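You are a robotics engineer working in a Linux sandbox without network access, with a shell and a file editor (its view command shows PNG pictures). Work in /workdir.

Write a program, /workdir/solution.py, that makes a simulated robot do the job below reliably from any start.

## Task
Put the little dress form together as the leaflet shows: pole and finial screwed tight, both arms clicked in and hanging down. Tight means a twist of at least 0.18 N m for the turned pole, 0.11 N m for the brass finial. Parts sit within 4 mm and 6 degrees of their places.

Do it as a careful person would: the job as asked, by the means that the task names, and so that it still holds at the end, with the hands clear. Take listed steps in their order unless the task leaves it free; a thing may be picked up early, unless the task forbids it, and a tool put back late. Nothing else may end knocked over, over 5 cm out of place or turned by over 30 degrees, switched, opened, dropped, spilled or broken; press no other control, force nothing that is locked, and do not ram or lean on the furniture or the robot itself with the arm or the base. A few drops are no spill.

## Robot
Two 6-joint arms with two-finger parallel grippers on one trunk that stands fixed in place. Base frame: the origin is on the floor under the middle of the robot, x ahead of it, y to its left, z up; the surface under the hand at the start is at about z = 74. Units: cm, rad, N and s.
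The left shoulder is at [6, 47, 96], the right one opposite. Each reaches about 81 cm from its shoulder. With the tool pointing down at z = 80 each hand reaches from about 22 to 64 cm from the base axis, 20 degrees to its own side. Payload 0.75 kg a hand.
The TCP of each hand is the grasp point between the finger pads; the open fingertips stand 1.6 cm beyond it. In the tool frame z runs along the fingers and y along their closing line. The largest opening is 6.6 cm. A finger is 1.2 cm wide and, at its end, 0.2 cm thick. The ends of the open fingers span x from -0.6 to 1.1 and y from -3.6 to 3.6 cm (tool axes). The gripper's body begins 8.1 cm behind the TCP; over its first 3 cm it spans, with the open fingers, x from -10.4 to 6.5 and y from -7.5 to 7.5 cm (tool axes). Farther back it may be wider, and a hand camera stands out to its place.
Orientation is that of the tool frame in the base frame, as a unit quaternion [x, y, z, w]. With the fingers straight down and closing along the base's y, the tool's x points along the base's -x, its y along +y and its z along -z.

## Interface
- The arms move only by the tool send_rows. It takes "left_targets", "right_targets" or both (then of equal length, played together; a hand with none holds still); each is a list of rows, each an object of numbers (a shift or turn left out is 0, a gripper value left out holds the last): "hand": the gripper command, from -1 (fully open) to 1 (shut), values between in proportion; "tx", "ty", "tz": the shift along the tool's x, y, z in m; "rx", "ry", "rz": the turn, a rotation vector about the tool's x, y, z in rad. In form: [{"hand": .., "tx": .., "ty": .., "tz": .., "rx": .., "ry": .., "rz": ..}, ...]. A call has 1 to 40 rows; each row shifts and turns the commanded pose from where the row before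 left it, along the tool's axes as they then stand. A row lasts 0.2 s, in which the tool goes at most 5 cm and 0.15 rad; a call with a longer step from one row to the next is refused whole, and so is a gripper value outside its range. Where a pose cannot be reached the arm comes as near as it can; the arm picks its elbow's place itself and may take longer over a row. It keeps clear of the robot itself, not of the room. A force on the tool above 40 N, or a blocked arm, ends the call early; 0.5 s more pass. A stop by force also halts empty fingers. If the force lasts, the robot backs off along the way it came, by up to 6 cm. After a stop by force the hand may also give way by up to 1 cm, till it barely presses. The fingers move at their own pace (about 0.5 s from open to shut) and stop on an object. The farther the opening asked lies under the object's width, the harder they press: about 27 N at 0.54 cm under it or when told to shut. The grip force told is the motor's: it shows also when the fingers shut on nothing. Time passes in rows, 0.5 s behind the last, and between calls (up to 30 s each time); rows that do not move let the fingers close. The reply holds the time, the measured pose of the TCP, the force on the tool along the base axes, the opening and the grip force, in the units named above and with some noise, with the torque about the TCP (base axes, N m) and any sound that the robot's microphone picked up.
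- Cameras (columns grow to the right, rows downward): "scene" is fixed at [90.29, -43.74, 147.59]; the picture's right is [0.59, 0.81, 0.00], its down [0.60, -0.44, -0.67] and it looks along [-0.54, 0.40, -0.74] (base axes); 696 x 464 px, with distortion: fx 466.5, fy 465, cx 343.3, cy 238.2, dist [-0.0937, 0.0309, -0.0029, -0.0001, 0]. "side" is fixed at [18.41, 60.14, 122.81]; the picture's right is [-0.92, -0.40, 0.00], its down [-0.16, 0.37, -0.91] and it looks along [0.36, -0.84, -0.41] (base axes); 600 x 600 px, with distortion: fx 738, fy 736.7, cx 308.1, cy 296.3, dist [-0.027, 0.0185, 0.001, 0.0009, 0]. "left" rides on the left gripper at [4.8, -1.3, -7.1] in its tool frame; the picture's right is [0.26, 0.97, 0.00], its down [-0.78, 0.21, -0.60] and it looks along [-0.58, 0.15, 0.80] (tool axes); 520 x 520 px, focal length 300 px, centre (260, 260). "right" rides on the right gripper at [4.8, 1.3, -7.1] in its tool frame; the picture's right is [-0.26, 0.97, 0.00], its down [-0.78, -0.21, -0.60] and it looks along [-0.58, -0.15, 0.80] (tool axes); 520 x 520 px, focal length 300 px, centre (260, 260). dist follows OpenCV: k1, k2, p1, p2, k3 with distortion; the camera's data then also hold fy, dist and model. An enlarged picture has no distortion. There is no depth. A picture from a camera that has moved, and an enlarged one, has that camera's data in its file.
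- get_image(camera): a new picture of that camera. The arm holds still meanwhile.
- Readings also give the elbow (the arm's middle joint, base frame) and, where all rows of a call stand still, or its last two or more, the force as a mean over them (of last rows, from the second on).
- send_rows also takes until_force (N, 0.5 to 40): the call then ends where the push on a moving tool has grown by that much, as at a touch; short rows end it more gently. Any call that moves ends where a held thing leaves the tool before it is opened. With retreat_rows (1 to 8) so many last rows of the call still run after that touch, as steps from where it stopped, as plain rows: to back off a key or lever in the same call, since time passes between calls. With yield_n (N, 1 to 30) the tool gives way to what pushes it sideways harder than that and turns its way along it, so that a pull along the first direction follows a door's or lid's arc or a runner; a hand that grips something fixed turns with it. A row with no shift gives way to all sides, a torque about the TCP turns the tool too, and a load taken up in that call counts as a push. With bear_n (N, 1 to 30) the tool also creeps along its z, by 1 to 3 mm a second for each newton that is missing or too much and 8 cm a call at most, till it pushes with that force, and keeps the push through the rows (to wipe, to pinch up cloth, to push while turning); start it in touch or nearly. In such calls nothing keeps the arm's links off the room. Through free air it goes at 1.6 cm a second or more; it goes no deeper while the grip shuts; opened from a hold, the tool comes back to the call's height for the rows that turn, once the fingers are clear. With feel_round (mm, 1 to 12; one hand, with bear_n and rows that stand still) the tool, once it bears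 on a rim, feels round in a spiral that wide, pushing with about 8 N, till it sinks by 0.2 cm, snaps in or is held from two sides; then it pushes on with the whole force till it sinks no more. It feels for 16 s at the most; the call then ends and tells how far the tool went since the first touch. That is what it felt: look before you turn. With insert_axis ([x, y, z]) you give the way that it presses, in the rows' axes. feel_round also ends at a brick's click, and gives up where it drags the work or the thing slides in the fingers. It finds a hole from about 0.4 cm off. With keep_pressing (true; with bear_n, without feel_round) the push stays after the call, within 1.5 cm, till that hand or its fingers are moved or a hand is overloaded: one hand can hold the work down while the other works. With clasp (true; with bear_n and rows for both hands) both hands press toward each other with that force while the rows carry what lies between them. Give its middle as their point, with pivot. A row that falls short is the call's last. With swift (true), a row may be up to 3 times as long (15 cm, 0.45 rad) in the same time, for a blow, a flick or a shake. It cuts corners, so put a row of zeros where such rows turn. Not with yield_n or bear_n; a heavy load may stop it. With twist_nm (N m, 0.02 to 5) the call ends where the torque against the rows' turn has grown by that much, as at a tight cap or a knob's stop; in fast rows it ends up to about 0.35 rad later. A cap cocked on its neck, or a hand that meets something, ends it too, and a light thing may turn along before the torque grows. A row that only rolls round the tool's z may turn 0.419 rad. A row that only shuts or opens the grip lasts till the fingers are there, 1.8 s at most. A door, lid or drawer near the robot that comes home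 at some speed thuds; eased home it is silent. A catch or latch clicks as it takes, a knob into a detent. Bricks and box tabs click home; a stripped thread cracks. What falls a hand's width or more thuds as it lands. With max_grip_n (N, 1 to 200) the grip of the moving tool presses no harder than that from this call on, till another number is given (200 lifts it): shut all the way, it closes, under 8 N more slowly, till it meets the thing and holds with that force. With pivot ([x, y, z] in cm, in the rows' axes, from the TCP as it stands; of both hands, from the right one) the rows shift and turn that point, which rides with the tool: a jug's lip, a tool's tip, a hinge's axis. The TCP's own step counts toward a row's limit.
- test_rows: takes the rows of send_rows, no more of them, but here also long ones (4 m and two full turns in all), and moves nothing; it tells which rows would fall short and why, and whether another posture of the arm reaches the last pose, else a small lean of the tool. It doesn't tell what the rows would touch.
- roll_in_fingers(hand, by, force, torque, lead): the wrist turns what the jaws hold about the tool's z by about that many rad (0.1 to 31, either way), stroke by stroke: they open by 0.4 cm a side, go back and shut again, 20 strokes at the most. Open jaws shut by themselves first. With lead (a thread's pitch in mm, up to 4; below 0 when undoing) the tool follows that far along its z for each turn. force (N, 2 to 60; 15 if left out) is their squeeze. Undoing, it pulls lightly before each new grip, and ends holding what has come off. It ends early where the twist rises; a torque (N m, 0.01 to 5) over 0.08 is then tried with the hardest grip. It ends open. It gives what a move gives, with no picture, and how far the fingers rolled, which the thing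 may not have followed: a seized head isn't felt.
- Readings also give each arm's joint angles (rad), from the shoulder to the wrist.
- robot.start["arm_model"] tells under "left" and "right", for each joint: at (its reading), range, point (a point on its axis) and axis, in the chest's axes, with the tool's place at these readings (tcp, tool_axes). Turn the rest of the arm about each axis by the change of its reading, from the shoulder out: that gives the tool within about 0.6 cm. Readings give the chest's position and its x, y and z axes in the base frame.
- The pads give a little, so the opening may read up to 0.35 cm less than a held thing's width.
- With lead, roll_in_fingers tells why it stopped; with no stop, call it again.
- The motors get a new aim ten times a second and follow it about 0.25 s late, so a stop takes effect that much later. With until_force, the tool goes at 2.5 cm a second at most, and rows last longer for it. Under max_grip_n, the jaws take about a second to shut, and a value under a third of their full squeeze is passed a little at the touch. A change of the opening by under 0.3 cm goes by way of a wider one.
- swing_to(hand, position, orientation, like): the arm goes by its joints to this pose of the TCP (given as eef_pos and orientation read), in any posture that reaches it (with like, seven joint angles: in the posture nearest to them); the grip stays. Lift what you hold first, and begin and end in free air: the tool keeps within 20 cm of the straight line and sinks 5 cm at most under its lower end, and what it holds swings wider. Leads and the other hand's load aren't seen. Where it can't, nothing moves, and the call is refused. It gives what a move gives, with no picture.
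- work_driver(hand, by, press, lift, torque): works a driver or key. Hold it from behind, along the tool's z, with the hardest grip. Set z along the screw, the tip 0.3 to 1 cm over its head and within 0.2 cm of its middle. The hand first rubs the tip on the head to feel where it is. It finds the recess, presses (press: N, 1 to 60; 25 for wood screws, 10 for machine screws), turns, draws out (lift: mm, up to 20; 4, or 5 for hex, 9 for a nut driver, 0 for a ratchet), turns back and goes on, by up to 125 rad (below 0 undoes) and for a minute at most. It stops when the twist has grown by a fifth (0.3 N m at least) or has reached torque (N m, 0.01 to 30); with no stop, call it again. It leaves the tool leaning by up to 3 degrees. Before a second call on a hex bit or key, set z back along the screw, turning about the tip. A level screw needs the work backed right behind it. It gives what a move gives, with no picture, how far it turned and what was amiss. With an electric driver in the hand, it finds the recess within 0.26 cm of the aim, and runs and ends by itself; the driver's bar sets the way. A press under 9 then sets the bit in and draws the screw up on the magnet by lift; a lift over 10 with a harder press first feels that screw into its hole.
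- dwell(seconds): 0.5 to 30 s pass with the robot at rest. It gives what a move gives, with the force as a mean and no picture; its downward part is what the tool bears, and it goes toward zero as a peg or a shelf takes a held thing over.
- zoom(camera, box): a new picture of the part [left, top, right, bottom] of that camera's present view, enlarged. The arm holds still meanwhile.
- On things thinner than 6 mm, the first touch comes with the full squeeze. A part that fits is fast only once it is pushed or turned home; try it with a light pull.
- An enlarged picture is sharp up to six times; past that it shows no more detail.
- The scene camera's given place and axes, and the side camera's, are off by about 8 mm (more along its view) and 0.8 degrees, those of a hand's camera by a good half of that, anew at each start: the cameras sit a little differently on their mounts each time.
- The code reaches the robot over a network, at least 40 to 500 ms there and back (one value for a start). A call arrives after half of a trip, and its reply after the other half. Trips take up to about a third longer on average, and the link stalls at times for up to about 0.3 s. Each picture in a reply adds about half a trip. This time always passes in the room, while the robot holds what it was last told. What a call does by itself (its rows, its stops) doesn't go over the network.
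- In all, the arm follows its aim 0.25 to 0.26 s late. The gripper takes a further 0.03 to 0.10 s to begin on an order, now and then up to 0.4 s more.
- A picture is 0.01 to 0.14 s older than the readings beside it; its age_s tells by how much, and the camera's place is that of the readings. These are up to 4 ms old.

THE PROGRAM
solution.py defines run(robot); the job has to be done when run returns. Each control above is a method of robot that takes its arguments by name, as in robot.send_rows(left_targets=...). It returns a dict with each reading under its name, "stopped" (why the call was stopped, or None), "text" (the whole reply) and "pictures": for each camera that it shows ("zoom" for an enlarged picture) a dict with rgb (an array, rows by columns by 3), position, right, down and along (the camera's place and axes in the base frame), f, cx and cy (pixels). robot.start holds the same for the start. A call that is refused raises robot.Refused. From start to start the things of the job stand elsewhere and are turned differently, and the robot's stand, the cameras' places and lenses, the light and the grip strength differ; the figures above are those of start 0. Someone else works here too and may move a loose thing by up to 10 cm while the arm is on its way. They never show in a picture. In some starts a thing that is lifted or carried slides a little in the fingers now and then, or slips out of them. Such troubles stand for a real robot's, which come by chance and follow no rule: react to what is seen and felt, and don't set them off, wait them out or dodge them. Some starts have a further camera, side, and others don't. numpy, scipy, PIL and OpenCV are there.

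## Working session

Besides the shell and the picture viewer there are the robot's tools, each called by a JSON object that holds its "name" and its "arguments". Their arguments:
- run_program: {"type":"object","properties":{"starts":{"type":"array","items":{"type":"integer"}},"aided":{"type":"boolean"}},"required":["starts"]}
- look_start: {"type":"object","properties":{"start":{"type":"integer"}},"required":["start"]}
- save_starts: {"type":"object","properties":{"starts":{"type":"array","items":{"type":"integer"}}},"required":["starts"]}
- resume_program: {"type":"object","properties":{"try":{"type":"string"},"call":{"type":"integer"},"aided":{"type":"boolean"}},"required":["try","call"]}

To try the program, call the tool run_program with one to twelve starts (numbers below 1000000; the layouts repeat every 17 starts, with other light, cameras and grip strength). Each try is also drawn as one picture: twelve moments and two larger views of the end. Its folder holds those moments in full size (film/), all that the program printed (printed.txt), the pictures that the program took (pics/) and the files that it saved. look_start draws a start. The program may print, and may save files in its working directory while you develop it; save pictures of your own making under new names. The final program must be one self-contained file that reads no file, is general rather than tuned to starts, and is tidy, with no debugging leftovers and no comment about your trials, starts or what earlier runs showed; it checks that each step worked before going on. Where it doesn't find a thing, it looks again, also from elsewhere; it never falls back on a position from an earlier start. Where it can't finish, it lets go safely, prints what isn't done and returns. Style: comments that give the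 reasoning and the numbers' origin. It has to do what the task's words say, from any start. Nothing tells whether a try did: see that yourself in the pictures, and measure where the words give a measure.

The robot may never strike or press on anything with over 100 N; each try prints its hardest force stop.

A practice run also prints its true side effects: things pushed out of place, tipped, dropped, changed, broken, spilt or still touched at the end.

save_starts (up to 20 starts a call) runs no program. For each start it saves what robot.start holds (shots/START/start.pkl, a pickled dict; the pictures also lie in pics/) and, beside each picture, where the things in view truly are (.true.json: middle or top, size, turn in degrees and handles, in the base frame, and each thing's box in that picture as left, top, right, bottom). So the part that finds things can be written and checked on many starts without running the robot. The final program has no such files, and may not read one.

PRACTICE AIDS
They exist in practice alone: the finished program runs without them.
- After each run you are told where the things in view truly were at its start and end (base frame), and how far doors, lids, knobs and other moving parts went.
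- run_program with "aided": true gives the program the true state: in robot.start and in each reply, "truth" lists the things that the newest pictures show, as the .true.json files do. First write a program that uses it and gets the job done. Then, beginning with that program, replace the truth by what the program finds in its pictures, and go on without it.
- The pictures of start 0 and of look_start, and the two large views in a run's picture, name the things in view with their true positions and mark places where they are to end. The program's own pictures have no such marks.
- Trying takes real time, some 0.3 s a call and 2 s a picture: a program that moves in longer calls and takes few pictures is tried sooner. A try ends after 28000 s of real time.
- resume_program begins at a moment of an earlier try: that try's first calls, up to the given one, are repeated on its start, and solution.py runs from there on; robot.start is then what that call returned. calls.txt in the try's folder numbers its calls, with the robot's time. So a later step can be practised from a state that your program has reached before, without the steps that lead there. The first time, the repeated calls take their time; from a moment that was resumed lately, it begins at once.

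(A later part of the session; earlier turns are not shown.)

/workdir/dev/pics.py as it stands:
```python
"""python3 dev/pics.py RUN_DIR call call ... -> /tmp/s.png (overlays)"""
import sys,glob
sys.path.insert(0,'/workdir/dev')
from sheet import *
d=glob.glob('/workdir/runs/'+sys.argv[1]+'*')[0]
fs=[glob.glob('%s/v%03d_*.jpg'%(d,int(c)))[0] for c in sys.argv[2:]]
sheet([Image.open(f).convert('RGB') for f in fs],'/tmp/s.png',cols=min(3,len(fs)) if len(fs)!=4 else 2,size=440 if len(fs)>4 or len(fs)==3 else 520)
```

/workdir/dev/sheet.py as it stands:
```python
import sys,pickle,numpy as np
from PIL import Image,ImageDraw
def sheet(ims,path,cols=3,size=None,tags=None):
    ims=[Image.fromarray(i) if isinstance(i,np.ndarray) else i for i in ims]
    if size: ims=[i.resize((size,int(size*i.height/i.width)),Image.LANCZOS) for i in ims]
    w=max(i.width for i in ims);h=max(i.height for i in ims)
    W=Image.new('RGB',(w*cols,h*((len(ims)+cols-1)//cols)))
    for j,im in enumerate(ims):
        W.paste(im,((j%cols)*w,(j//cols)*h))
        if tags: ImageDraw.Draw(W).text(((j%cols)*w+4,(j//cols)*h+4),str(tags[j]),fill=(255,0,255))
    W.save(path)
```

{"name": "run_program", "arguments": {"starts": [35,37,40,41,42,44,85,87,89,90,94,97], "aided": true}}

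```text
start 35: the simulator could not run this start; take another

start 37: the simulator could not run this start; take another

start 40: the simulator could not run this start; take another

start 41: the simulator could not run this start; take another

start 42: the program ran to its end; ended at 1636 s after 784 calls; force stops 0; side effects: none; picture: runs/043_start42/film.png
truly, at the start (base frame, cm): iron foot middle [40.8, 0.0, 76.0], turned -77.0 degrees; pin dish middle [53.0, 11.3, 74.7], turned -101.0 degrees; brass collar middle [60.4, -19.9, 74.7], turned -170.0 degrees; linen torso middle [32.9, -23.5, 84.9], turned 159.0 degrees; neck cap middle [60.3, -14.5, 74.5], turned 111.0 degrees; padded arm middle [48.5, -24.0, 74.9], turned -19.0 degrees; padded arm middle [43.4, -13.4, 74.9], turned -175.0 degrees; turned pole middle [55.1, -2.7, 80.3], turned -68.0 degrees; brass finial middle [43.0, 12.4, 75.8], turned -66.0 degrees; full bobbin middle [50.5, 19.7, 74.6], turned -90.0 degrees; full bobbin middle [50.5, 25.0, 74.6], turned -90.0 degrees; cotton reel middle [56.5, 19.7, 76.2], turned -90.0 degrees; full bobbin middle [50.5, 30.3, 74.6], turned -90.0 degrees; cotton reel middle [56.5, 25.0, 76.2], turned -90.0 degrees
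truly, at the end (base frame, cm): iron foot middle [31.7, 13.0, 76.0], turned -82.0 degrees; pin dish middle [31.7, 13.0, 76.9], turned -143.0 degrees; brass collar middle [31.8, 13.0, 83.7], turned 156.0 degrees; linen torso middle [31.7, 13.0, 95.3], turned -119.0 degrees; neck cap middle [31.7, 13.0, 104.9], turned -97.0 degrees; padded arm middle [28.9, 7.8, 93.5], turned -29.0 degrees; padded arm middle [34.7, 18.2, 93.5], turned 151.0 degrees; turned pole middle [31.7, 13.0, 82.9], turned -86.0 degrees; brass finial middle [31.7, 13.0, 107.2], turned 154.0 degrees; full bobbin middle [50.5, 35.6, 74.6], turned -90.0 degrees; full bobbin middle [50.5, 40.9, 74.6], turned -90.0 degrees; full bobbin middle [50.5, 30.3, 74.6], turned -90.0 degrees; satin ribbon reel middle [52.0, -54.2, 77.1], turned 155.0 degrees; cotton reel middle [56.5, 35.6, 76.2], turned -90.0 degrees; cotton reel middle [56.5, 40.9, 76.2], turned -90.0 degrees; full bobbin middle [50.5, 25.0, 74.6], turned -90.0 degrees
Step 6, the neck cap: the neck cap is not where it was.
Step 6, the neck cap: the left arm was stopped: the held thing left the tool (test).
Step 8, the first padded arm: the right arm was stopped: the held thing left the tool (test).
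The dress form is together.

start 44: the program ran to its end; ended at 1541 s after 434 calls; force stops 0; side effects: none; picture: runs/043_start44/film.png
truly, at the start (base frame, cm): iron foot middle [44.0, 2.9, 76.0], turned -97.0 degrees; pin dish middle [45.0, 26.5, 74.7], turned -89.0 degrees; brass collar middle [33.4, -9.2, 74.7], turned 143.0 degrees; linen torso middle [38.1, 17.1, 84.9], turned 98.0 degrees; neck cap middle [29.4, 2.4, 74.5], turned -48.0 degrees; padded arm middle [43.8, -16.4, 74.9], turned 3.0 degrees; padded arm middle [48.7, -9.1, 74.9], turned 173.0 degrees; turned pole middle [53.0, 14.7, 80.3], turned -106.0 degrees; brass finial middle [53.7, 0.4, 75.8], turned 29.0 degrees; full bobbin middle [50.5, 29.7, 74.6], turned -90.0 degrees; cotton reel middle [56.5, 29.7, 76.2], turned -90.0 degrees; full bobbin middle [50.5, 35.0, 74.6], turned -90.0 degrees; cotton reel middle [56.5, 35.0, 76.2], turned -90.0 degrees; leaflet middle [68.6, 2.1, 87.3], turned -92.0 degrees; full bobbin middle [50.5, 40.3, 74.6], turned -90.0 degrees; cotton reel middle [56.5, 40.3, 76.2], turned -90.0 degrees
truly, at the end (base frame, cm): iron foot middle [35.0, 13.8, 76.0], turned -93.0 degrees; pin dish middle [34.9, 13.8, 76.9], turned -54.0 degrees; brass collar middle [33.4, -9.2, 74.7], turned 143.0 degrees; linen torso middle [39.6, 36.8, 85.0], turned 120.0 degrees; neck cap middle [29.4, 2.4, 74.5], turned -48.0 degrees; padded arm middle [43.8, -16.4, 74.9], turned 3.0 degrees; padded arm middle [27.0, -9.5, 74.9], turned 99.0 degrees; turned pole middle [38.3, 12.0, 77.7], turned 179.0 degrees; brass finial middle [53.7, 0.4, 75.8], turned 29.0 degrees; satin ribbon reel middle [52.0, -44.2, 77.1], turned 155.0 degrees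; satin ribbon reel middle [52.0, -48.6, 77.1], turned 155.0 degrees; full bobbin middle [50.5, 40.3, 74.6], turned -90.0 degrees; full bobbin middle [50.5, 35.0, 74.6], turned -90.0 degrees; full bobbin middle [50.5, 45.6, 74.6], turned -90.0 degrees; satin ribbon reel middle [52.0, -53.0, 77.1], turned 154.0 degrees; full bobbin middle [50.5, 29.7, 74.6], turned -90.0 degrees
Step 3, the pole, screwed tight: the left arm was stopped: the held thing left the tool (test).
Step 3, the pole, screwed tight: send_rows was refused: row 1 steps farther than a row can; nothing moved.
Step 3, the pole, screwed tight: the turned pole is not seen over the iron foot.
Step 3, the pole, screwed tight: the turned pole is nowhere to be seen.
Step 3, the pole, screwed tight: the turned pole is nowhere to be seen.
Not done: 3, the pole, screwed tight; 4, the collar; 5, the torso; 6, the neck cap; 7, the finial, screwed tight; 8, the first padded arm; 8, the second padded arm; a last look

start 85: the program ran to its end; ended at 1520 s after 741 calls; force stops 0; side effects: none; picture: runs/043_start85/film.png
truly, at the start (base frame, cm): iron foot middle [42.3, -12.1, 76.0], turned -92.0 degrees; pin dish middle [54.9, 4.4, 74.7], turned 68.0 degrees; brass collar middle [56.3, -4.2, 74.7], turned 36.0 degrees; linen torso middle [33.9, -28.5, 84.9], turned 128.0 degrees; neck cap middle [31.9, -2.2, 74.5], turned -25.0 degrees; padded arm middle [51.2, -27.0, 74.9], turned -5.0 degrees; padded arm middle [49.1, -21.1, 74.9], turned -180.0 degrees; turned pole middle [47.8, -0.9, 80.3], turned -90.0 degrees; brass finial middle [30.3, -9.9, 75.8], turned -157.0 degrees; satin ribbon reel middle [52.0, -59.2, 77.1], turned 155.0 degrees; satin ribbon reel middle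 [52.0, -63.6, 77.1], turned 155.0 degrees; satin ribbon reel middle [62.0, -59.2, 77.1], turned 155.0 degrees; full bobbin middle [50.5, 14.7, 74.6], turned -90.0 degrees; satin ribbon reel middle [62.0, -63.6, 77.1], turned 155.0 degrees; satin ribbon reel middle [52.0, -68.0, 77.1], turned 154.0 degrees; full bobbin middle [50.5, 20.0, 74.6], turned -90.0 degrees
truly, at the end (base frame, cm): iron foot middle [35.8, 14.0, 76.0], turned 0.0 degrees; pin dish middle [35.8, 14.0, 76.9], turned 24.0 degrees; brass collar middle [35.8, 14.0, 83.7], turned 115.0 degrees; linen torso middle [35.8, 14.0, 95.3], turned 45.0 degrees; neck cap middle [35.9, 14.0, 104.9], turned 79.0 degrees; padded arm middle [40.0, 18.3, 93.5], turned 135.0 degrees; padded arm middle [31.6, 9.9, 93.5], turned -45.0 degrees; turned pole middle [35.8, 14.0, 82.9], turned -131.0 degrees; brass finial middle [35.9, 14.0, 107.2], turned 79.0 degrees; full bobbin middle [50.5, 35.9, 74.6], turned -90.0 degrees; full bobbin middle [50.5, 30.6, 74.6], turned -90.0 degrees; cotton reel middle [56.5, 35.9, 76.2], turned -90.0 degrees; full bobbin middle [50.5, 25.3, 74.6], turned -90.0 degrees; cotton reel middle [56.5, 30.6, 76.2], turned -90.0 degrees; cotton reel middle [56.5, 25.3, 76.2], turned -90.0 degrees; full bobbin middle [50.5, 20.0, 74.6], turned -90.0 degrees
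Step 6, the neck cap: the fingers closed to 0.0 cm on the neck cap.
The dress form is together.

start 87: the simulator could not run this start; take another

start 89: the program ran to its end; ended at 1518 s after 683 calls; force stops 0; side effects: none; picture: runs/043_start89/film.png
truly, at the start (base frame, cm): iron foot middle [43.5, -11.5, 76.0], turned -89.0 degrees; pin dish middle [30.9, 3.8, 74.7], turned -108.0 degrees; brass collar middle [38.6, 4.1, 74.7], turned 24.0 degrees; linen torso middle [31.4, -18.8, 84.9], turned 3.0 degrees; neck cap middle [44.9, 0.5, 74.5], turned 108.0 degrees; padded arm middle [52.8, -30.1, 74.9], turned -1.0 degrees; padded arm middle [51.2, -21.5, 74.9], turned 175.0 degrees; turned pole middle [56.2, -1.3, 80.3], turned -91.0 degrees; brass finial middle [55.8, -12.0, 75.8], turned -31.0 degrees; full bobbin middle [50.5, 14.7, 74.6], turned -90.0 degrees; full bobbin middle [50.5, 20.0, 74.6], turned -90.0 degrees; cotton reel middle [56.5, 14.7, 76.2], turned -90.0 degrees; cotton reel middle [56.5, 20.0, 76.2], turned -90.0 degrees; full bobbin middle [50.5, 25.3, 74.6], turned -90.0 degrees; satin ribbon reel middle [52.0, -59.2, 77.1], turned 155.0 degrees; cotton reel middle [56.5, 25.3, 76.2], turned -90.0 degrees
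truly, at the end (base frame, cm): iron foot middle [37.0, 16.6, 76.0], turned -140.0 degrees; pin dish middle [36.9, 16.6, 76.9], turned -102.0 degrees; brass collar middle [36.9, 16.6, 83.7], turned 42.0 degrees; linen torso middle [37.0, 16.6, 95.3], turned -151.0 degrees; neck cap middle [37.0, 16.5, 104.9], turned -117.0 degrees; padded arm middle [42.2, 19.4, 93.5], turned 119.0 degrees; padded arm middle [31.8, 13.7, 93.5], turned -61.0 degrees; turned pole middle [37.0, 16.6, 82.9], turned 132.0 degrees; brass finial middle [37.0, 16.6, 107.2], turned 168.0 degrees; full bobbin middle [50.5, 30.6, 74.6], turned -90.0 degrees; cotton reel middle [56.5, 35.9, 76.2], turned -90.0 degrees; full bobbin middle [50.5, 25.3, 74.6], turned -90.0 degrees; cotton reel middle [56.5, 30.6, 76.2], turned -90.0 degrees; cotton reel middle [56.5, 25.3, 76.2], turned -90.0 degrees; full bobbin middle [50.5, 20.0, 74.6], turned -90.0 degrees; satin ribbon reel middle [52.0, -59.2, 77.1], turned 155.0 degrees
The dress form is together.

start 90: the simulator could not run this start; take another

start 94: the simulator could not run this start; take another

start 97: the program ran to its end; ended at 1551 s after 737 calls; force stops 0; side effects: none; picture: runs/043_start97/film.png
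truly, at the start (base frame, cm): iron foot middle [40.6, 7.5, 76.0], turned -88.0 degrees; pin dish middle [35.9, 24.2, 74.7], turned 142.0 degrees; brass collar middle [30.0, 6.2, 74.7], turned -167.0 degrees; linen torso middle [34.8, -9.3, 85.0], turned -102.0 degrees; neck cap middle [54.8, 5.5, 74.5], turned 180.0 degrees; padded arm middle [56.1, -10.4, 74.9], turned 17.0 degrees; padded arm middle [54.2, -2.0, 74.9], turned -176.0 degrees; turned pole middle [42.1, 16.9, 80.3], turned -93.0 degrees; brass finial middle [51.6, 12.2, 75.8], turned 63.0 degrees; full bobbin middle [50.5, 34.7, 74.6], turned -90.0 degrees; cotton reel middle [56.5, 34.7, 76.2], turned -90.0 degrees; full bobbin middle [50.5, 40.0, 74.6], turned -90.0 degrees; cotton reel middle [56.5, 40.0, 76.2], turned -90.0 degrees; full bobbin middle [50.5, 45.3, 74.6], turned -90.0 degrees; cotton reel middle [56.5, 45.3, 76.2], turned -90.0 degrees; full bobbin middle [50.5, 50.6, 74.6], turned -90.0 degrees
truly, at the end (base frame, cm): iron foot middle [30.5, 11.1, 76.0], turned 170.0 degrees; pin dish middle [30.5, 11.2, 76.9], turned 11.0 degrees; brass collar middle [30.5, 11.1, 83.7], turned 158.0 degrees; linen torso middle [30.5, 11.1, 95.3], turned 74.0 degrees; neck cap middle [30.5, 11.2, 104.9], turned -28.0 degrees; padded arm middle [28.8, 5.4, 93.5], turned -16.0 degrees; padded arm middle [32.2, 16.8, 93.5], turned 164.0 degrees; turned pole middle [30.5, 11.1, 82.9], turned 134.0 degrees; brass finial middle [30.5, 11.1, 107.2], turned -146.0 degrees; satin ribbon reel middle [52.0, -39.2, 77.1], turned 155.0 degrees; satin ribbon reel middle [52.0, -43.6, 77.1], turned 155.0 degrees; satin ribbon reel middle [52.0, -48.0, 77.1], turned 154.0 degrees; full bobbin middle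 [50.5, 40.0, 74.6], turned -90.0 degrees; full bobbin middle [50.5, 34.7, 74.6], turned -90.0 degrees; full bobbin middle [50.5, 45.3, 74.6], turned -90.0 degrees; cotton reel middle [56.5, 40.0, 76.2], turned -90.0 degrees
The dress form is together.
```

```bash
cd /workdir; ls -d runs/043*; for d in runs/043_*; do echo $d $(ls $d | wc -l) $(grep -o "real [0-9]*" $d/log.txt | tail -1) $(tail -1 $d/log.txt | cut -c1-80); done; free -m; df -h /workdir | tail -1; du -sh runs; grep "PRINT\|DROP" runs/043_*/log.txt | cut -c1-200
```

```text
runs/043_start35
runs/043_start37
runs/043_start40
runs/043_start41
runs/043_start42
runs/043_start44
runs/043_start85
runs/043_start87
runs/043_start89
runs/043_start90
runs/043_start94
runs/043_start97
runs/043_start35 21 real 0 34 >> find padded arm True cpu 48.8
runs/043_start37 21 real 0 36 >> find padded arm True cpu 48.1
runs/043_start40 22 real 0 40 v040_left f300 foot 0.91/1/0.9 d[ 0.07 -0.01 0.09], dish 0.90/0/1.0, cap 1.0
runs/043_start41 21 real 0 35 >> find padded arm True cpu 9.0
runs/043_start42 215 real 2916 784 END t 1636.4 real 2916 cpu 186
runs/043_start44 148 real 2611 431 END t 1541.2 real 2611 cpu 526
runs/043_start85 202 real 2819 741 END t 1520.3 real 2819 cpu 210
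runs/043_start87 13 real 0 19 v019_right f300 foot 0.93/4/1.0 d[ 0. -0.67 -0.6 ], dish 0.94/1/1.0, torso
runs/043_start89 190 real 2755 683 END t 1518.4 real 2755 cpu 160
runs/043_start90 21 real 0 36 >> find padded arm True cpu 13.0
runs/043_start94 20 real 0 34 v034_left f300 foot 0.99/2/0.6 d[0.1 0.02 0.14], dish 0.87/2/1.0, cap 0.94/0
runs/043_start97 197 real 2846 737 END t 1551.1 real 2846 cpu 203
               total        used        free      shared  buff/cache   available
Mem:            3984         383        3363          13         475        3601
Swap:              0           0           0
/dev/vda        252G  5.7G   76G   7% /
3.7G	runs
runs/043_start35/log.txt:0 DROPS {'dish': 0.6, 'finial': 0.7}
runs/043_start37/log.txt:0 DROPS {'pole': 0.6, 'cap': 0.8}
runs/043_start40/log.txt:0 DROPS {'collar': 0.6, 'torso': 0.5}
runs/043_start41/log.txt:0 DROPS {'arm': 0.3, 'foot': 0.5}
runs/043_start42/log.txt:0 DROPS {'arm': 0.7, 'cap': 0.4}
runs/043_start42/log.txt:377 PRINT Step 6, the neck cap: the neck cap is not where it was. ['work', 'f', 'put_on', 'mount', 'take', 'close_on']
runs/043_start42/log.txt:407 DROP neck cap row 14 of 43
runs/043_start42/log.txt:408 PRINT Step 6, the neck cap: the left arm was stopped: the held thing left the tool (test). ['work', 'f', 'put_on', 'mount', 'go', 'travel', 'follow']
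runs/043_start42/log.txt:639 DROP padded arm row 39 of 63
runs/043_start42/log.txt:641 PRINT Step 8, the first padded arm: the right arm was stopped: the held thing left the tool (test). ['work', 'f', 'add_arms', 'hang', 'go', 'travel', 'follow']
runs/043_start42/log.txt:784 PRINT The dress form is together. ['f', 'add_arms', 'hang', 'deliver', 'rate_arrival', 'rate', 'posture']
runs/043_start44/log.txt:0 DROPS {'torso': 0.2, 'pole': 0.3}
runs/043_start44/log.txt:200 DROP turned pole row 4 of 21
runs/043_start44/log.txt:201 PRINT Step 3, the pole, screwed tight: the left arm was stopped: the held thing left the tool (test). ['work', 'f', 'screw_pole', 'put_on', 'mount', 'go', 'travel', 'follo
runs/043_start44/log.txt:232 PRINT Step 3, the pole, screwed tight: send_rows was refused: row 1 steps farther than a row can; nothing moved. ['put_down', 'go', 'travel', 'pass_straight', 'dropping', 
runs/043_start44/log.txt:283 PRINT Step 3, the pole, screwed tight: the turned pole is not seen over the iron foot. ['main', 'main', 'finish', 'work', 'f', 'screw_pole', 'put_on', 'mount']
runs/043_start44/log.txt:354 PRINT Step 3, the pole, screwed tight: the turned pole is nowhere to be seen. ['main', 'finish', 'work', 'recover', 'look_round', 'gather']
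runs/043_start44/log.txt:424 PRINT Step 3, the pole, screwed tight: the turned pole is nowhere to be seen. ['main', 'finish', 'work', 'recover', 'look_round', 'gather']
runs/043_start44/log.txt:431 PRINT Not done: 3, the pole, screwed tight; 4, the collar; 5, the torso; 6, the neck cap; 7, the finial, screwed tight; 8, the first padded arm; 8, the second padded arm; 
runs/043_start85/log.txt:0 DROPS {}
runs/043_start85/log.txt:390 PRINT Step 6, the neck cap: the fingers closed to 0.0 cm on the neck cap. ['work', 'f', 'put_on', 'mount', 'take', 'close_on']
runs/043_start85/log.txt:741 PRINT The dress form is together. ['arrange', 'fetch_arm', 'choose', 'rate_arrival', 'rate', 'posture']
runs/043_start87/log.txt:0 DROPS {}
runs/043_start89/log.txt:0 DROPS {}
runs/043_start89/log.txt:683 PRINT The dress form is together. ['f', 'add_arms', 'hang', 'deliver', 'rate_arrival', 'rate', 'posture']
runs/043_start90/log.txt:0 DROPS {}
runs/043_start94/log.txt:0 DROPS {}
runs/043_start97/log.txt:0 DROPS {}
runs/043_start97/log.txt:737 PRINT The dress form is together. ['f', 'add_arms', 'hang', 'deliver', 'rate_arrival', 'rate', 'posture']
```

```bash
cd /workdir; grep "== STEP [123] " runs/043_start89/log.txt; dmesg 2>/dev/null | grep -i "oom\|killed" | tail -3; sed -n '/^class View/,/^class Edges/p' src/30_picture.py; grep -n "\.tone\|\.slope\|\.rgb\|\.grain" src/*.py dev/harness.py | cut -c1-170
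```

```text
46 == STEP 1 1, the iron foot t 251.5 real 1177 cpu 104
85 == STEP 2 2, the pin dish t 320.3 real 1248 cpu 108
128 == STEP 3 3, the pole, screwed tight t 403.4 real 1336 cpu 111
class View:
    """A picture without distortion and the best present guess at its camera's pose."""

    def __init__(self, picture):
        self.rgb = np.ascontiguousarray(picture["rgb"])
        self.pose = camera_pose(picture)
        self.focal = float(picture["f"])
        self.centre = np.array([picture["cx"], picture["cy"]]) - 0.5  # pixel centres count from 0
        if picture.get("dist") is not None:
            given, wanted = (np.array([[self.focal, 0, self.centre[0]], [0, fy, self.centre[1]], [0, 0, 1]])
                             for fy in (picture["fy"], self.focal))
            self.rgb = cv2.undistort(self.rgb, given, np.array(picture["dist"], float), None, wanted)
        self.size = np.array(self.rgb.shape[1::-1])
        # The root evens out the grain between dark and bright areas.
        self.tone = np.sqrt(cv2.GaussianBlur(self.rgb.astype(np.float32), (0, 0), 0.7) + 4)
        self.slope = [cv2.Sobel(self.tone, cv2.CV_32F, i, 1 - i, scale=1 / 8) for i in (1, 0)]
        self.grain = max(float(np.median(np.linalg.norm(self.slope[0][::4, ::4], axis=2))), 0.04)

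    @property
    def eye(self):
        return self.pose[:3, 3]

    def project(self, points):
        local = (np.asarray(points, float) - self.eye) @ self.pose[:3, :3]
        return local[..., :2] / np.maximum(local[..., 2:], 1e-3) * self.focal + self.centre

    def ray(self, pixel):
        return unit(self.pose[:3, :3] @ np.r_[(pixel - self.centre) / self.focal, 1])

    def on_plane(self, pixel, z):
        ray = self.ray(pixel)
        return self.eye + ray * (z - self.eye[2]) / min(ray[2], -1e-3)

    def shows(self, points, screens=()):
        pixel = self.project(points)
        seen = ((pixel > 3) & (pixel < self.size - 4)).all(1)
        seen[seen] = ~hidden(points[seen], self.eye, screens)
        return seen

    def pixel_rates(self, points, origin):
        """How the points' pixels move with a twist about origin: shape (n, 2, 6)."""
        R = self.pose[:3, :3]
        local = (points - self.eye) @ R
        by_shift = (R.T[:2] - (local[:, :2] / local[:, 2:])[..., None] * R[:, 2]) \
            * (self.focal / local[:, 2])[:, None, None]
        return np.concatenate([by_shift, np.cross((points - origin)[:, None], by_shift)], 2)

    def edge_maps(self, scale=1.0, window=np.s_[:, :]):
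        """For each of eight directions of the normal, how clearly an edge runs near each pixel."""
        gx, gy = (g[window] for g in self.slope)
        xx, xy, yy = (gx * gx).sum(2), (gx * gy).sum(2), (gy * gy).sum(2)
        for c, s, _ in map(level, np.arange(8) * np.pi / 8):
            across = c * c * xx + 2 * c * s * xy + s * s * yy
            power = np.maximum(across - 3 * (xx + yy - across), 0)
            support = cv2.dilate((power / (power + (4 * self.grain) ** 2)).astype(np.float32), np.ones((3, 3)))
            support = cv2.resize(support, None, fx=scale, fy=scale, interpolation=cv2.INTER_AREA)
            yield cv2.GaussianBlur(support, (0, 0), 0.8)

    def edge_strength(self, pixel, normal, kind, reach, tape_px):
        """Strength of an edge (or of a dark line) in half-pixel steps along each normal."""
        steps = np.arange(-reach, reach + 0.1, 0.5)
        tangent = normal[:, ::-1] * [-1, 1]

        def sample(image, rows=slice(None), offset=0.0):
            line = pixel[rows, None] + normal[rows, None] * (steps + offset)[:, None]
            return sum(cv2.remap(image, (line + d * tangent[rows, None]).astype(np.float32), None,
                                 cv2.INTER_LINEAR, borderMode=cv2.BORDER_REPLICATE) for d in (-1.5, 0, 1.5)) / 3

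        gx, gy = sample(self.slope[0]), sample(self.slope[1])
        across, along = (((gx * d[:, :1, None] + gy * d[:, 1:, None]) ** 2).sum(2) for d in (normal, tangent))
        strength = np.sqrt(np.maximum(across - 3 * along, 0))
        tape = kind == TAPE
        if tape.any():
            one, middle, other = (sample(self.tone, tape, d).sum(2) for d in (-tape_px, 0, tape_px))
            strength[tape] = np.maximum(np.minimum(one, other) - middle, 0) / 4
        return steps, strength


class Edges:
src/30_picture.py:13:        self.rgb = np.ascontiguousarray(picture["rgb"])
src/30_picture.py:20:            self.rgb = cv2.undistort(self.rgb, given, np.array(picture["dist"], float), None, wanted)
src/30_picture.py:21:        self.size = np.array(self.rgb.shape[1::-1])
src/30_picture.py:23:        self.tone = np.sqrt(cv2.GaussianBlur(self.rgb.astype(np.float32), (0, 0), 0.7) + 4)
src/30_picture.py:24:        self.slope = [cv2.Sobel(self.tone, cv2.CV_32F, i, 1 - i, scale=1 / 8) for i in (1, 0)]
src/30_picture.py:25:        self.grain = max(float(np.median(np.linalg.norm(self.slope[0][::4, ::4], axis=2))), 0.04)
src/30_picture.py:58:        gx, gy = (g[window] for g in self.slope)
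src/30_picture.py:63:            support = cv2.dilate((power / (power + (4 * self.grain) ** 2)).astype(np.float32), np.ones((3, 3)))
src/30_picture.py:77:        gx, gy = sample(self.slope[0]), sample(self.slope[1])
src/30_picture.py:82:            one, middle, other = (sample(self.tone, tape, d).sum(2) for d in (-tape_px, 0, tape_px))
src/30_picture.py:122:        weight = peak * b ** 4 / (b ** 4 + (2.2 * view.grain) ** 4) * (0.5 + 0.5 * b / (b + 0.5))
src/35_search.py:26:        colours = pick(view.tone, view.project(table[view.shows(table)])) if view.shows(table).sum() > 50 \
src/35_search.py:27:            else view.tone[::8, ::8].reshape(-1, 3)
src/35_search.py:30:        red, green, blue = np.moveaxis(2 * np.log(view.tone / np.median(colours[light >= np.median(light)], 0)), -1, 0)
src/35_search.py:37:        gradient = np.sqrt(sum((g ** 2).sum(2) for g in view.slope))
src/35_search.py:38:        plain = (shade[..., 0] > -0.6) & (np.abs(shade[..., 1] - 0.03) < 0.14) & (gradient < 0.25 + 3 * view.grain)
dev/harness.py:24:    im=view.rgb.copy();view.pose=view.camera.pose
```

```bash
cd /workdir; dev/lg 043_start44 199 290 200 | grep -v " feed " | sed 's/ d\[[^]]*\]//g' | cut -c1-150 | head -90
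```

```text
199  l follow7 53.25 15.07 81.95 F -5 3 -0.8
200 v200_left f300 pole 0.90/0/0.8
200 DROP turned pole row 4 of 21
201  l follow12 52.15 14.88 85.86 F -1 1 -1.5 q [-0.61  0.85  0.9  -0.03  1.39  0.46]
201 PRINT Step 3, the pole, screwed tight: the left arm was stopped: the held thing left the tool (test). ['work', 'f', 'screw_pole', 'put_on', 'mount
201 >> recover
201 >> free_hand left
203  l relax1 52.12 14.86 85.90 F -1 1 -2.2
204  l grip1 52.17 14.81 85.95 F 4 -2 -1.3 gap 1.59 0.0
204 >> free_hand right
206  r relax1 19.93 -1.60 89.28 F -0 -1 -1.2
207  r grip1 19.94 -1.58 89.29 F -0 -1 -0.8 gap 6.59 0.1
207 >> look_round
208  l follow27 33.28 38.80 110.66 F -1 0 -0.5 q [-0.3  -0.49  1.93 -0.02  1.34 -0.01]
209  r follow38 34.00 -38.96 110.27 F -1 0 -2.2 q [ 0.28 -0.45  1.91  0.03  1.35 -0.02]
210 v210_scene f719 torso 0.92/0/0.9
211 v211_side f988 foot 0.99/0/0.5, dish 0.93/1/1.0, torso 0.91/1/1.0, collar 0.90/0/1.0, finial 0.90/0/1.0, arm 0.78/0/1.0
212  l follow13 30.26 26.83 102.89 F 0 -2 0.8 q [-0.64 -0.22  1.92 -0.13  1.33  0.17]
212 >> aim left      True cpu 0.1
213 v213_left f300 foot 1.01/1/0.8, dish 0.90/2/0.9, torso 0.84/1/0.7, finial 0.84/0/1.0, arm 0.85/0/0.5
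214  l follow18 33.84 2.40 102.81 F -1 0 0.3 q [-0.98  0.54  0.9  -0.13  1.59  0.11]
214 >> aim left      True cpu 0.1
215 v215_left f300 foot 1.01/0/0.2, cap 0.96/1/1.0, collar 0.83/0/1.0, arm 0.81/3/1.0, arm 0.65/0/1.0
215 >> find turned pole  True cpu 2.8
215 == STEP 3 3, the pole, screwed tight t 557.8 real 1480 cpu 130
216 v216_scene f719 foot 1.00/0/0.7, dish 0.94/0/1.0, collar 0.96/0/1.0, cap 1.01/0/1.0, torso 0.91/0/0.9, finial 0.95/0/1.0, arm 0.80/0/1.0, arm 0.81
217 v217_side f988 foot 1.01/0/0.5, dish 0.91/1/1.0, torso 0.90/1/1.0, collar 0.90/0/1.0, finial 0.90/0/1.0, arm 0.77/0/1.0, pole 0.91/1/1.0
217 >> take turned pole left cost 4.2 pitch 60 -> [44. 23. 74.]
219  l follow47 45.67 18.66 80.34 F -0 1 -0.3 q [-0.76  0.48  1.99  1.22  0.34  1.98]
220 v220_left f479 pole 0.89/4/1.0
221  l grip1 45.68 18.58 80.41 F -0 0 -0.4 gap 4.81 0.0
222  l follow8 47.32 18.01 78.07 F -2 2 1.2
223 v223_left f412 pole 0.91/1/1.0
228  l grip1 48.58 17.87 76.53 F -1 1 2.2 gap 2.46 24.9
229  l follow7 48.61 17.88 79.10 F 2 -2 -1.4
230 v230_left f300 pole 0.86/2/0.9
230 >> put_down left 
231  l follow20 44.32 13.81 86.18 F 1 0 0.1 q [-0.75  0.35  1.94  0.37  0.22  2.15]
232  l follow13 41.02 12.43 84.54 F 0 -1 -2.9 q [-0.79  0.35  2.02  0.03  0.12  1.79]
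232 PRINT Step 3, the pole, screwed tight: send_rows was refused: row 1 steps farther than a row can; nothing moved. ['put_down', 'go', 'travel', 'pas
232 >> recover
232 >> free_hand left
234  l relax1 41.03 12.44 84.55 F 1 -2 -2.4
234 >> put_down left 
235  l follow7 40.98 12.34 88.33 F 1 -2 -1.7
236  l follow11 39.29 11.61 87.23 F -1 0 -2.2 q [-0.81  0.27  2.06 -0.29  0.11  1.52]
237  l pass_straight2 42.58 10.10 90.77 F 2 -2 -1.4
238  l follow31 43.06 22.65 81.84 F -0 -0 -0.7 q [-0.88  0.48  2.28 -1.1  -0.82  0.41]
239 v239_left f355 pole 0.94/0/0.9
248  l relax1 42.87 22.98 78.73 F 2 -2 -3.3
248 >> let_go left    
249  l grip1 42.87 22.96 78.78 F 1 -1 -2.1 gap 4.64 0.0
250  l follow8 38.59 23.36 81.26 F -0 -0 -2.5
251 v251_left f448 pole 0.89/1/1.0
251    turned pole est [44.14 22.97 80.3 ] est-true [ 0.44  0.17 -0.  ] tilt est 0.0 true 0 yaw 121.0
251 >> free_hand right
253  r relax1 33.92 -38.91 110.42 F -0 -1 -1.4
254  r grip1 33.91 -38.91 110.43 F -1 -0 -2.1 gap 6.59 0.1
254 >> look_round
255  l follow16 40.21 16.24 97.10 F 0 -2 0.2 q [-0.81 -0.03  2.27 -0.98 -0.22  0.48]
257  l follow21 34.07 39.19 110.87 F 0 1 -0.3 q [-0.28 -0.46  1.89 -0.02  1.36  0.01]
258 v258_scene f719 torso 0.91/0/0.8
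259 v259_side f988 foot 0.99/0/0.5, dish 0.92/0/1.0, torso 0.91/1/1.0, collar 0.90/0/1.0, finial 0.90/0/1.0, pole 0.89/0/1.0, arm 0.75/0/1.0
260  l follow13 30.12 26.74 103.01 F -1 0 -0.8 q [-0.64 -0.22  1.92 -0.13  1.33  0.16]
260 >> aim left      True cpu 0.1
261 v261_left f300 foot 1.01/1/0.8, dish 0.90/1/0.9, torso 0.86/0/0.7, pole 0.93/1/1.0, finial 0.84/0/1.0, arm 0.88/1/0.5
262  l follow17 33.82 2.36 102.84 F -3 5 -1.6 q [-0.98  0.54  0.9  -0.12  1.59  0.12]
262 >> aim left      True cpu 0.1
263 v263_left f300 foot 1.01/0/0.2, cap 0.97/1/1.0, collar 0.84/0/1.0, arm 0.66/0/1.0, arm 0.80/3/1.0
263 == STEP 3 3, the pole, screwed tight t 684.6 real 1621 cpu 164
264 v264_scene f719 foot 1.00/0/0.7, dish 0.94/0/1.0, collar 0.96/0/1.0, cap 1.01/0/1.0, torso 0.92/0/0.9, pole 0.92/0/1.0, finial 0.95/0/1.0, arm 0.8
265 v265_side f988 foot 1.01/0/0.5, dish 0.93/0/1.0, torso 0.89/1/1.0, collar 0.90/0/1.0, pole 0.88/0/1.0, finial 0.90/0/1.0, arm 0.76/0/1.0
265 >> arrange turned pole  left cost 0.0 pitch 0 -> [35. 14. 77.] cpu 0.6
265 >> take turned pole left cost 0.0 pitch 0 -> [35. 14. 77.]
266  l follow18 43.74 22.88 90.45 F -3 2 -1.8 q [-0.56  0.37  1.59 -0.04  1.17  0.  ]
267 v267_left f1238 pole 0.89/2/1.0
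268  l follow5 44.21 22.98 90.65 F -2 1 -2.4
269  l grip1 44.13 23.03 90.66 F -3 2 -1.3 gap 4.81 0.0
270  l follow14 44.30 22.77 81.38 F 0 -0 -0.6 q [-0.57  0.53  1.67 -0.03  0.92 -0.  ]
271 v271_left f428 pole 0.91/0/1.0
276  l grip1 44.22 22.89 79.41 F -2 1 0.7 gap 2.46 25.2
277  l follow8 44.26 22.88 82.11 F 4 -3 -1.2
278 v278_left f300 foot 0.93/1/0.2, pole 0.92/1/0.8
279  l follow18 35.60 13.96 85.82 F -1 0 -0.2 q [-0.85  0.42  1.68 -0.02  1.01 -0.03]
280 v280_left f300 foot 1.01/0/0.6, dish 0.94/8/0.8, pole 0.36/6/0.5, cap 1.00/3/1.0
280 v280_left f300 foot 1.01/0/0.6, dish 0.94/8/0.8, cap 1.00/3/1.0, pole 0.50/6/0.7
281  r follow38 20.36 -1.69 89.21 F -0 3 0.1 q [ 1.4   0.23  2.08 -1.14  0.38  1.57]
281 >> aim right    True cpu 0.4
282 v282_right f784 foot 0.98/1/0.4, dish 0.91/1/1.0, torso 0.89/1/0.5, pole 0.30/2/0.4
282 v282_right f784 foot 0.98/1/0.4, dish 0.91/1/1.0, torso 0.89/1/0.5, pole 0.49/9/0.4
```

```bash
cd /workdir; dev/lg 043_start44 283 312 200 | grep -v " feed " | sed 's/ d\[[^]]*\]//g' | cut -c1-130 | head -32; python3 dev/pics.py 043_start44 278 280 282 $(ls runs/043_start44/v3[0-2]*_left.jpg | head -3 | sed 's/.*v\([0-9]*\)_.*/\1/')
```

```text
283 v283_right f788 foot 0.97/0/0.4, dish 0.90/1/1.0, torso 0.91/1/0.5, pole 0.30/1/0.4
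283 v283_right f788 foot 0.97/0/0.4, dish 0.90/1/1.0, torso 0.91/1/0.5, pole 0.45/9/0.4
283 PRINT Step 3, the pole, screwed tight: the turned pole is not seen over the iron foot. ['main', 'main', 'finish', 'work', 'f',
283 >> recover
283 >> free_hand left
285  l relax1 35.63 13.98 85.79 F -0 0 0.5
286  l grip1 35.61 14.02 85.79 F -2 0 0.6 gap 2.48 0.1
286 >> free_hand right
288  r relax1 20.32 -1.70 89.12 F -0 2 0.2
289  r grip1 20.32 -1.70 89.12 F 0 2 -0.3 gap 6.59 0.0
289 >> look_round
290  l follow24 34.00 39.05 110.22 F 0 0 0.7 q [-0.29 -0.45  1.91 -0.01  1.35  0.01]
291  r follow38 34.00 -38.86 110.21 F 0 -2 -1.2 q [ 0.29 -0.45  1.91  0.02  1.35 -0.02]
292 v292_scene f719 torso 0.92/0/0.8
293 v293_side f988 foot 0.99/0/0.5, dish 0.91/0/1.0, torso 0.90/1/1.0, collar 0.90/0/1.0, finial 0.90/0/1.0, arm 0.77/0/1.0
294  l follow12 30.36 26.62 102.78 F 0 -1 -0.8 q [-0.64 -0.21  1.92 -0.13  1.33  0.17]
294 >> aim left      True cpu 0.1
295 v295_left f300 foot 0.89/1/0.8, dish 0.79/1/0.9, torso 0.84/1/0.7, finial 0.86/0/1.0, arm 0.91/1/0.6
296  l follow17 33.50 2.42 103.21 F -4 5 -1.9 q [-0.99  0.52  0.91 -0.12  1.59  0.11]
296 >> aim left      True cpu 0.1
297 v297_left f300 foot 0.87/0/0.2, cap 0.97/0/1.0, collar 0.84/0/1.0, arm 0.66/0/1.0, arm 0.78/1/1.0
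297 >> find turned pole  False cpu 3.1
298  l follow26 33.98 38.81 110.15 F -1 -0 -0.5 q [-0.28 -0.46  1.91 -0.03  1.34  0.02]
299  r follow12 30.62 -26.28 102.46 F 1 1 0.5 q [ 0.62 -0.21  1.93  0.16  1.3  -0.17]
299 >> aim right      True cpu 0.1
300 v300_right f300 collar 0.92/1/1.0, finial 0.93/0/1.0, arm 0.75/1/1.0, arm 0.82/1/1.0
300 >> find turned pole  False cpu 4.0
301  r follow17 33.93 -1.97 102.12 F -5 -7 -2.8 q [ 0.97  0.54  0.93  0.15  1.56 -0.11]
301 >> aim right      True cpu 0.1
302 v302_right f300 foot 0.88/0/0.7, dish 0.77/0/1.0, collar 0.87/0/0.5, cap 0.96/0/1.0, torso 0.89/1/0.8, arm 0.76/1/0.5
302 >> find turned pole  False cpu 4.9
303  r follow26 33.96 -38.81 110.33 F 1 -1 1.3 q [ 0.29 -0.46  1.92  0.02  1.33 -0.01]
```

View /tmp/s.png

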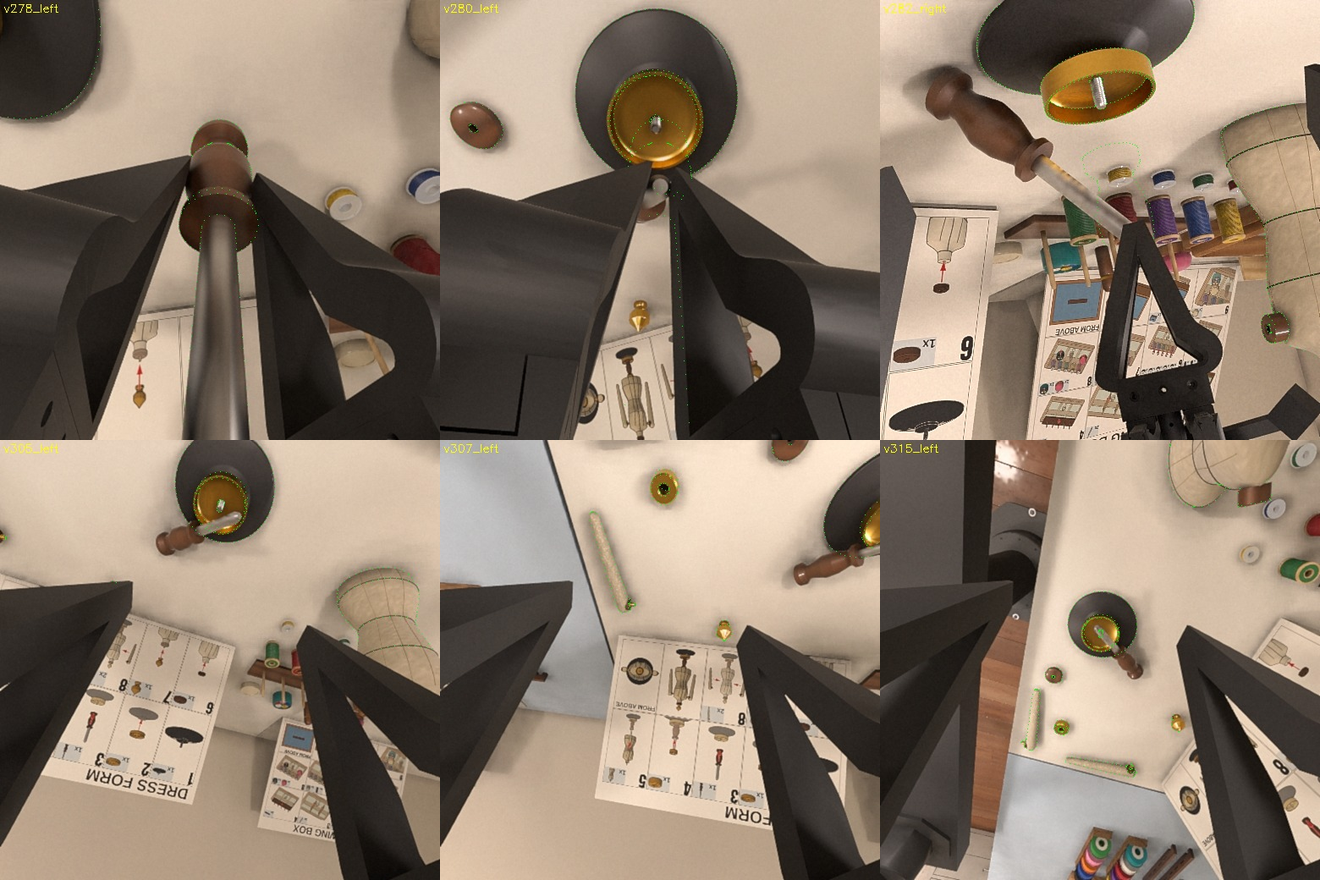

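```bash
cd /workdir; grep -h "PRINT" runs/03[3-9]_*/log.txt runs/04*/log.txt -H | grep "left the tool\|has slid\|not seen over\|not where it was\|closed to" | grep -v "(test)" | cut -c6-130 | sed 's/log.txt//; s/PRINT //' ; ls -d runs/03[3-9]_* runs/04* | wc -l; dev/lg 043_start85 378 398 200 | sed 's/ d\[[^]]*\]//g' | cut -c1-130 | grep -v "^39[2-8]"
```

```text
035_start3/:43 Step 1, the iron foot: the iron foot is not where it was. ['finish', 'work', 'f', 'set_foot', 'sh
036_start36/:394 Step 7, the finial, screwed tight: the brass finial is not where it was. ['work', 'f', 'screw_f
036_start36/:460 Step 7, the finial, screwed tight: the fingers closed to 3.1 cm on the linen torso. ['main', 'f
036_start36/:490 Step 7, the finial, screwed tight: the fingers closed to 3.0 cm on the linen torso. ['main', 'f
036_start36/:519 Step 7, the finial, screwed tight: the fingers closed to 3.1 cm on the linen torso. ['main', 'f
036_start39/:43 Step 1, the iron foot: the pin dish is not where it was. ['work', 'f', 'set_foot', 'set_aside', 
036_start43/:43 Step 1, the iron foot: the neck cap is not where it was. ['work', 'f', 'set_foot', 'set_aside', 
036_start43/:444 Step 5, the torso: the linen torso is not seen over the turned pole. ['run', 'main', 'finish', 
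039_start54/:410 Step 7, the finial, screwed tight: the brass finial is not where it was. ['work', 'f', 'screw_f
042_start59/:83 Step 2, the pin dish: the pin dish is not where it was. ['work', 'f', 'put_on', 'mount', 'take',
042_start59/:118 Step 2, the pin dish: the pin dish is not where it was. ['put_on', 'mount', 'arrange', 'turn_ov
042_start59/:171 Step 2, the pin dish: the pin dish is not where it was. ['put_on', 'mount', 'arrange', 'turn_ov
042_start59/:219 Step 2, the pin dish: the pin dish is not where it was. ['put_on', 'mount', 'arrange', 'turn_ov
042_start59/:266 Step 2, the pin dish: the pin dish is not where it was. ['put_on', 'mount', 'arrange', 'turn_ov
042_start64/:289 Step 4, the collar: the left arm was stopped: stopped in row 10 (left hand): the held thing lef
042_start64/:445 Step 6, the neck cap: the neck cap is not where it was. ['work', 'f', 'put_on', 'mount', 'take'
042_start67/:181 Step 3, the pole, screwed tight: the turned pole is not seen over the iron foot. ['run', 'main'
043_start42/:377 Step 6, the neck cap: the neck cap is not where it was. ['work', 'f', 'put_on', 'mount', 'take'
043_start44/:283 Step 3, the pole, screwed tight: the turned pole is not seen over the iron foot. ['main', 'main
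043_start85/:390 Step 6, the neck cap: the fingers closed to 0.0 cm on the neck cap. ['work', 'f', 'put_on', 'mo
48
378  l follow41 31.69 -1.25 80.65 F 2 -2 -0.2 q [-1.09  0.75  1.3   0.03  0.93 -0.12]
379 v379_left f1472 cap 0.97/3/1.0
380  l follow5 31.37 -1.13 80.23 F 3 -3 -1.1
381  l grip1 31.32 -1.02 80.24 F -1 1 -2.1 gap 5.29 0.1
382  l follow7 31.86 -2.01 78.28 F 2 -4 0.1
383 v383_left f1258 cap 0.97/2/1.0
384  l feed 31.76 -1.72 77.06 F -2 4 1.8
385  l feed 31.84 -1.93 76.48 F -2 3 1.2
386  l feed 31.87 -1.97 76.21 F -2 3 1.9
387  l feed 31.80 -1.94 75.76 F -3 5 1.6
388  l feed 31.81 -1.91 75.78 F -2 3 -2.4
389  l feed 31.89 -2.10 75.86 F 1 -2 -1.6
390  l grip1 31.90 -2.06 75.92 F -0 1 -1.4 gap 0.0 24.0
390 PRINT Step 6, the neck cap: the fingers closed to 0.0 cm on the neck cap. ['work', 'f', 'put_on', 'mount', 'take', 'close_on']
390 >> recover
390 >> free_hand left
```

```bash
cd /workdir; dev/lg 043_start85 391 415 200 | grep "cap\|STEP" | sed 's/ d\[[^]]*\]//g; s/\(foot\|dish\|pole\|collar\|torso\|arm\|finial\) [0-9.\/]*,\? \?//g' | cut -c1-110; sed -n '/^class Edges/,$p' src/30_picture.py
```

```text
400 v400_scene f698 cap 0.06/0/1.0, 
401 v401_side f1011 cap 0.10/0/1.0, 
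403 >> find neck cap  True cpu 1.2
405 v405_left f300 cap 0.99/0/1.0
405 >> find neck cap   True cpu 0.1
405 == STEP 6 6, the neck cap t 847.0 real 1833 cpu 153
406 v406_scene f698 cap 1.00/0/1.0, 
407 v407_side f1011 cap 0.97/0/1.0, 
407 >> take neck cap right cost 2.6 pitch 20 -> [32.  1. 74.]
410 v410_right f1458 cap 0.98/3/1.0
414 v414_right f1258 cap 0.96/1/1.0
class Edges:
    """The edges that a shape at `pose` would show in a view; without screens, also beyond its rim."""

    def __init__(self, view, solids, pose, screens, spacing=5):
        distance = np.linalg.norm(pose[:3, 3] - view.eye)
        self.px_per_cm = view.focal / distance
        eye = carry(inverse(pose), view.eye)
        gap = max(spacing / self.px_per_cm, 0.08)
        found = [solid.edges(eye, gap) for solid in solids]
        points, tangent, kind = map(np.concatenate, zip(*found))
        stuffed = np.repeat([solid.colour == "linen" for solid in solids], [len(f[0]) for f in found])
        own = ~hidden(points, eye, [(np.eye(4), solids)])
        seen = own.copy()
        if screens is not None:
            seen[own] = view.shows(carry(pose, points[own]), screens)
        self.share = seen.sum() / max(own.sum(), 1)
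        self.points, self.tangent, self.kind = points[seen], tangent[seen], kind[seen]
        # The shapes are good to about 0.12 mm, stuffed ones to 0.4 mm. Such an error runs on
        # along an edge for 1 and 2.5 cm, so the points there share it.
        self.blur = np.where(stuffed[seen], 0.04, 0.012) * view.focal / np.linalg.norm(self.points - eye, axis=1)
        self.shared_variance = self.blur ** 2 * np.maximum(np.where(stuffed[seen], 2.5, 1) / gap, 1)

    def pixels(self, view, pose):
        pixel = view.project(carry(pose, self.points))
        tangent = unit(view.project(carry(pose, self.points + 0.01 * self.tangent)) - pixel)
        return pixel, tangent[:, ::-1] * [1, -1]

    def peaks(self, view, pose, reach):
        """Pixels, normals, and for each the offsets and weights of the edges found nearby."""
        pixel, normal = self.pixels(view, pose)
        steps, s = view.edge_strength(pixel, normal, self.kind, reach, max(2.0, 0.12 * self.px_per_cm))
        a, b, c = s[:, :-2], s[:, 1:-1], s[:, 2:]
        peak = (b > a) & (b >= c)
        offset = steps[1:-1] + peak * 0.25 * (a - c) / np.minimum(a - 2 * b + c, -1e-6)
        # Clear of the grain counts most; among clear edges the stronger one is preferred.
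        weight = peak * b ** 4 / (b ** 4 + (2.2 * view.grain) ** 4) * (0.5 + 0.5 * b / (b + 0.5))
        return pixel, normal, offset, weight


def direction_of(normal):
    return np.rint(np.arctan2(normal[:, 1], normal[:, 0]) / np.pi * 8).astype(int) % 8


def nearest_edge(offset, weight, now, width):
    """Soft choice among the edges near each point: their mean offset and the trust in it."""
    pull = weight * np.exp(-0.5 * ((offset - now[:, None]) / width[:, None]) ** 2)
    total = pull.sum(1)
    return (pull * offset).sum(1) / (total + 1e-9), total / (total + 0.15)


def best_shift(view, pixel, normal, kind, spread):
    """The shift in the picture, within the 2x2 covariance `spread`, that lays most edges."""
    reach = min(3.2 * np.sqrt(np.linalg.eigvalsh(spread)[-1]), 200)
    scale = min(1.0, 30 / reach)
    n = int(reach * scale) + 1
    low, high = np.floor(pixel.min(0) - reach - 4).astype(int), np.ceil(pixel.max(0) + reach + 4).astype(int)
    low, high = np.maximum(low, 0), np.minimum(high, view.size)
    direction = direction_of(normal)
    cells = np.rint((pixel - low + 0.5) * scale - 0.5).astype(int) + 2
    votes = np.zeros((2 * n + 1, 2 * n + 1))
    for d, support in enumerate(view.edge_maps(scale, np.s_[low[1]:high[1], low[0]:high[0]])):
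        support = np.pad(support, n + 2)
        for x, y in cells[direction == d]:
            votes += support[y:y + 2 * n + 1, x:x + 2 * n + 1]
    shifts = np.stack(np.meshgrid(np.arange(-n, n + 1), np.arange(-n, n + 1)), -1) / scale
    unlikely = ((shifts @ np.linalg.inv(spread + np.eye(2))) * shifts).sum(-1)
    return shifts.reshape(-1, 2)[np.argmax(votes / len(kind) - 0.006 * unlikely)], 1 / scale


class Fit:
    """A shape fitted to a view, starting from a guess whose twist has covariance `prior`."""
    PIXEL_SD = 1.0  # neighbouring edge points share their errors, so each counts for little

    def __init__(self, view, solids, guess, prior, screens):
        self.pose, self.support, self.share, self.count = guess, 0.0, 0.0, 0
        edges = Edges(view, solids, guess, screens)
        self.share = edges.share
        if len(edges.points) < 10:
            return
        stiffness = np.linalg.inv(prior + 1e-10 * np.eye(6))
        rates = view.pixel_rates(carry(guess, edges.points), guess[:3, 3])
        mean = rates.mean(0)
        spread = mean @ prior @ mean.T
        width = np.sqrt(np.einsum("nij,jk,nik->", rates, prior, rates) / len(rates))
        if width > 3:
            shift, cell = best_shift(view, *edges.pixels(view, guess), edges.kind, spread)
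            gain = prior @ mean.T @ np.linalg.inv(spread + 0.25 * np.eye(2))
            self.pose = nudged(guess, gain @ shift)
            left = prior - gain @ mean @ prior
            width = max(1.5 * cell, np.sqrt(np.einsum("nij,jk,nik->", rates, left, rates) / len(rates)))
        widths = np.geomspace(np.clip(width, 1.5, 9), 0.8, 4 if width < 3 else 7)
        for step, width in enumerate(widths):
            if step in (0, 3) and np.abs(self.pose - guess).max() > 0.03:
                edges = Edges(view, solids, self.pose, screens)
                if len(edges.points) < 10:
                    return
            wide = np.hypot(width, edges.blur)
            pixel, normal, offset, weight = edges.peaks(view, self.pose, np.ceil(2.5 * wide.max() + 1))
            rates = view.pixel_rates(carry(self.pose, edges.points), self.pose[:3, 3])
            J = np.einsum("ni,nij->nj", normal, rates)
            so_far, move = twist_between(guess, self.pose), np.zeros(6)
            for _ in range(3):
                target, trust = nearest_edge(offset, weight, J @ move, wide)
                weighted = J.T * trust / (max(width, self.PIXEL_SD) ** 2 + edges.shared_variance)
                self.information = weighted @ J
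                self.evidence = weighted @ (target + J @ so_far)
                move = np.linalg.solve(self.information + stiffness, self.evidence) - so_far
            self.pose = nudged(self.pose, move)
        self.twist = so_far + move
        self.surprise = self.twist @ stiffness @ self.twist
        self.edges, self.share, self.count = edges, edges.share, len(trust)
        self.support = float(nearest_edge(offset, weight, J @ move, np.hypot(0.85, edges.blur))[1].mean() / 0.85)
```

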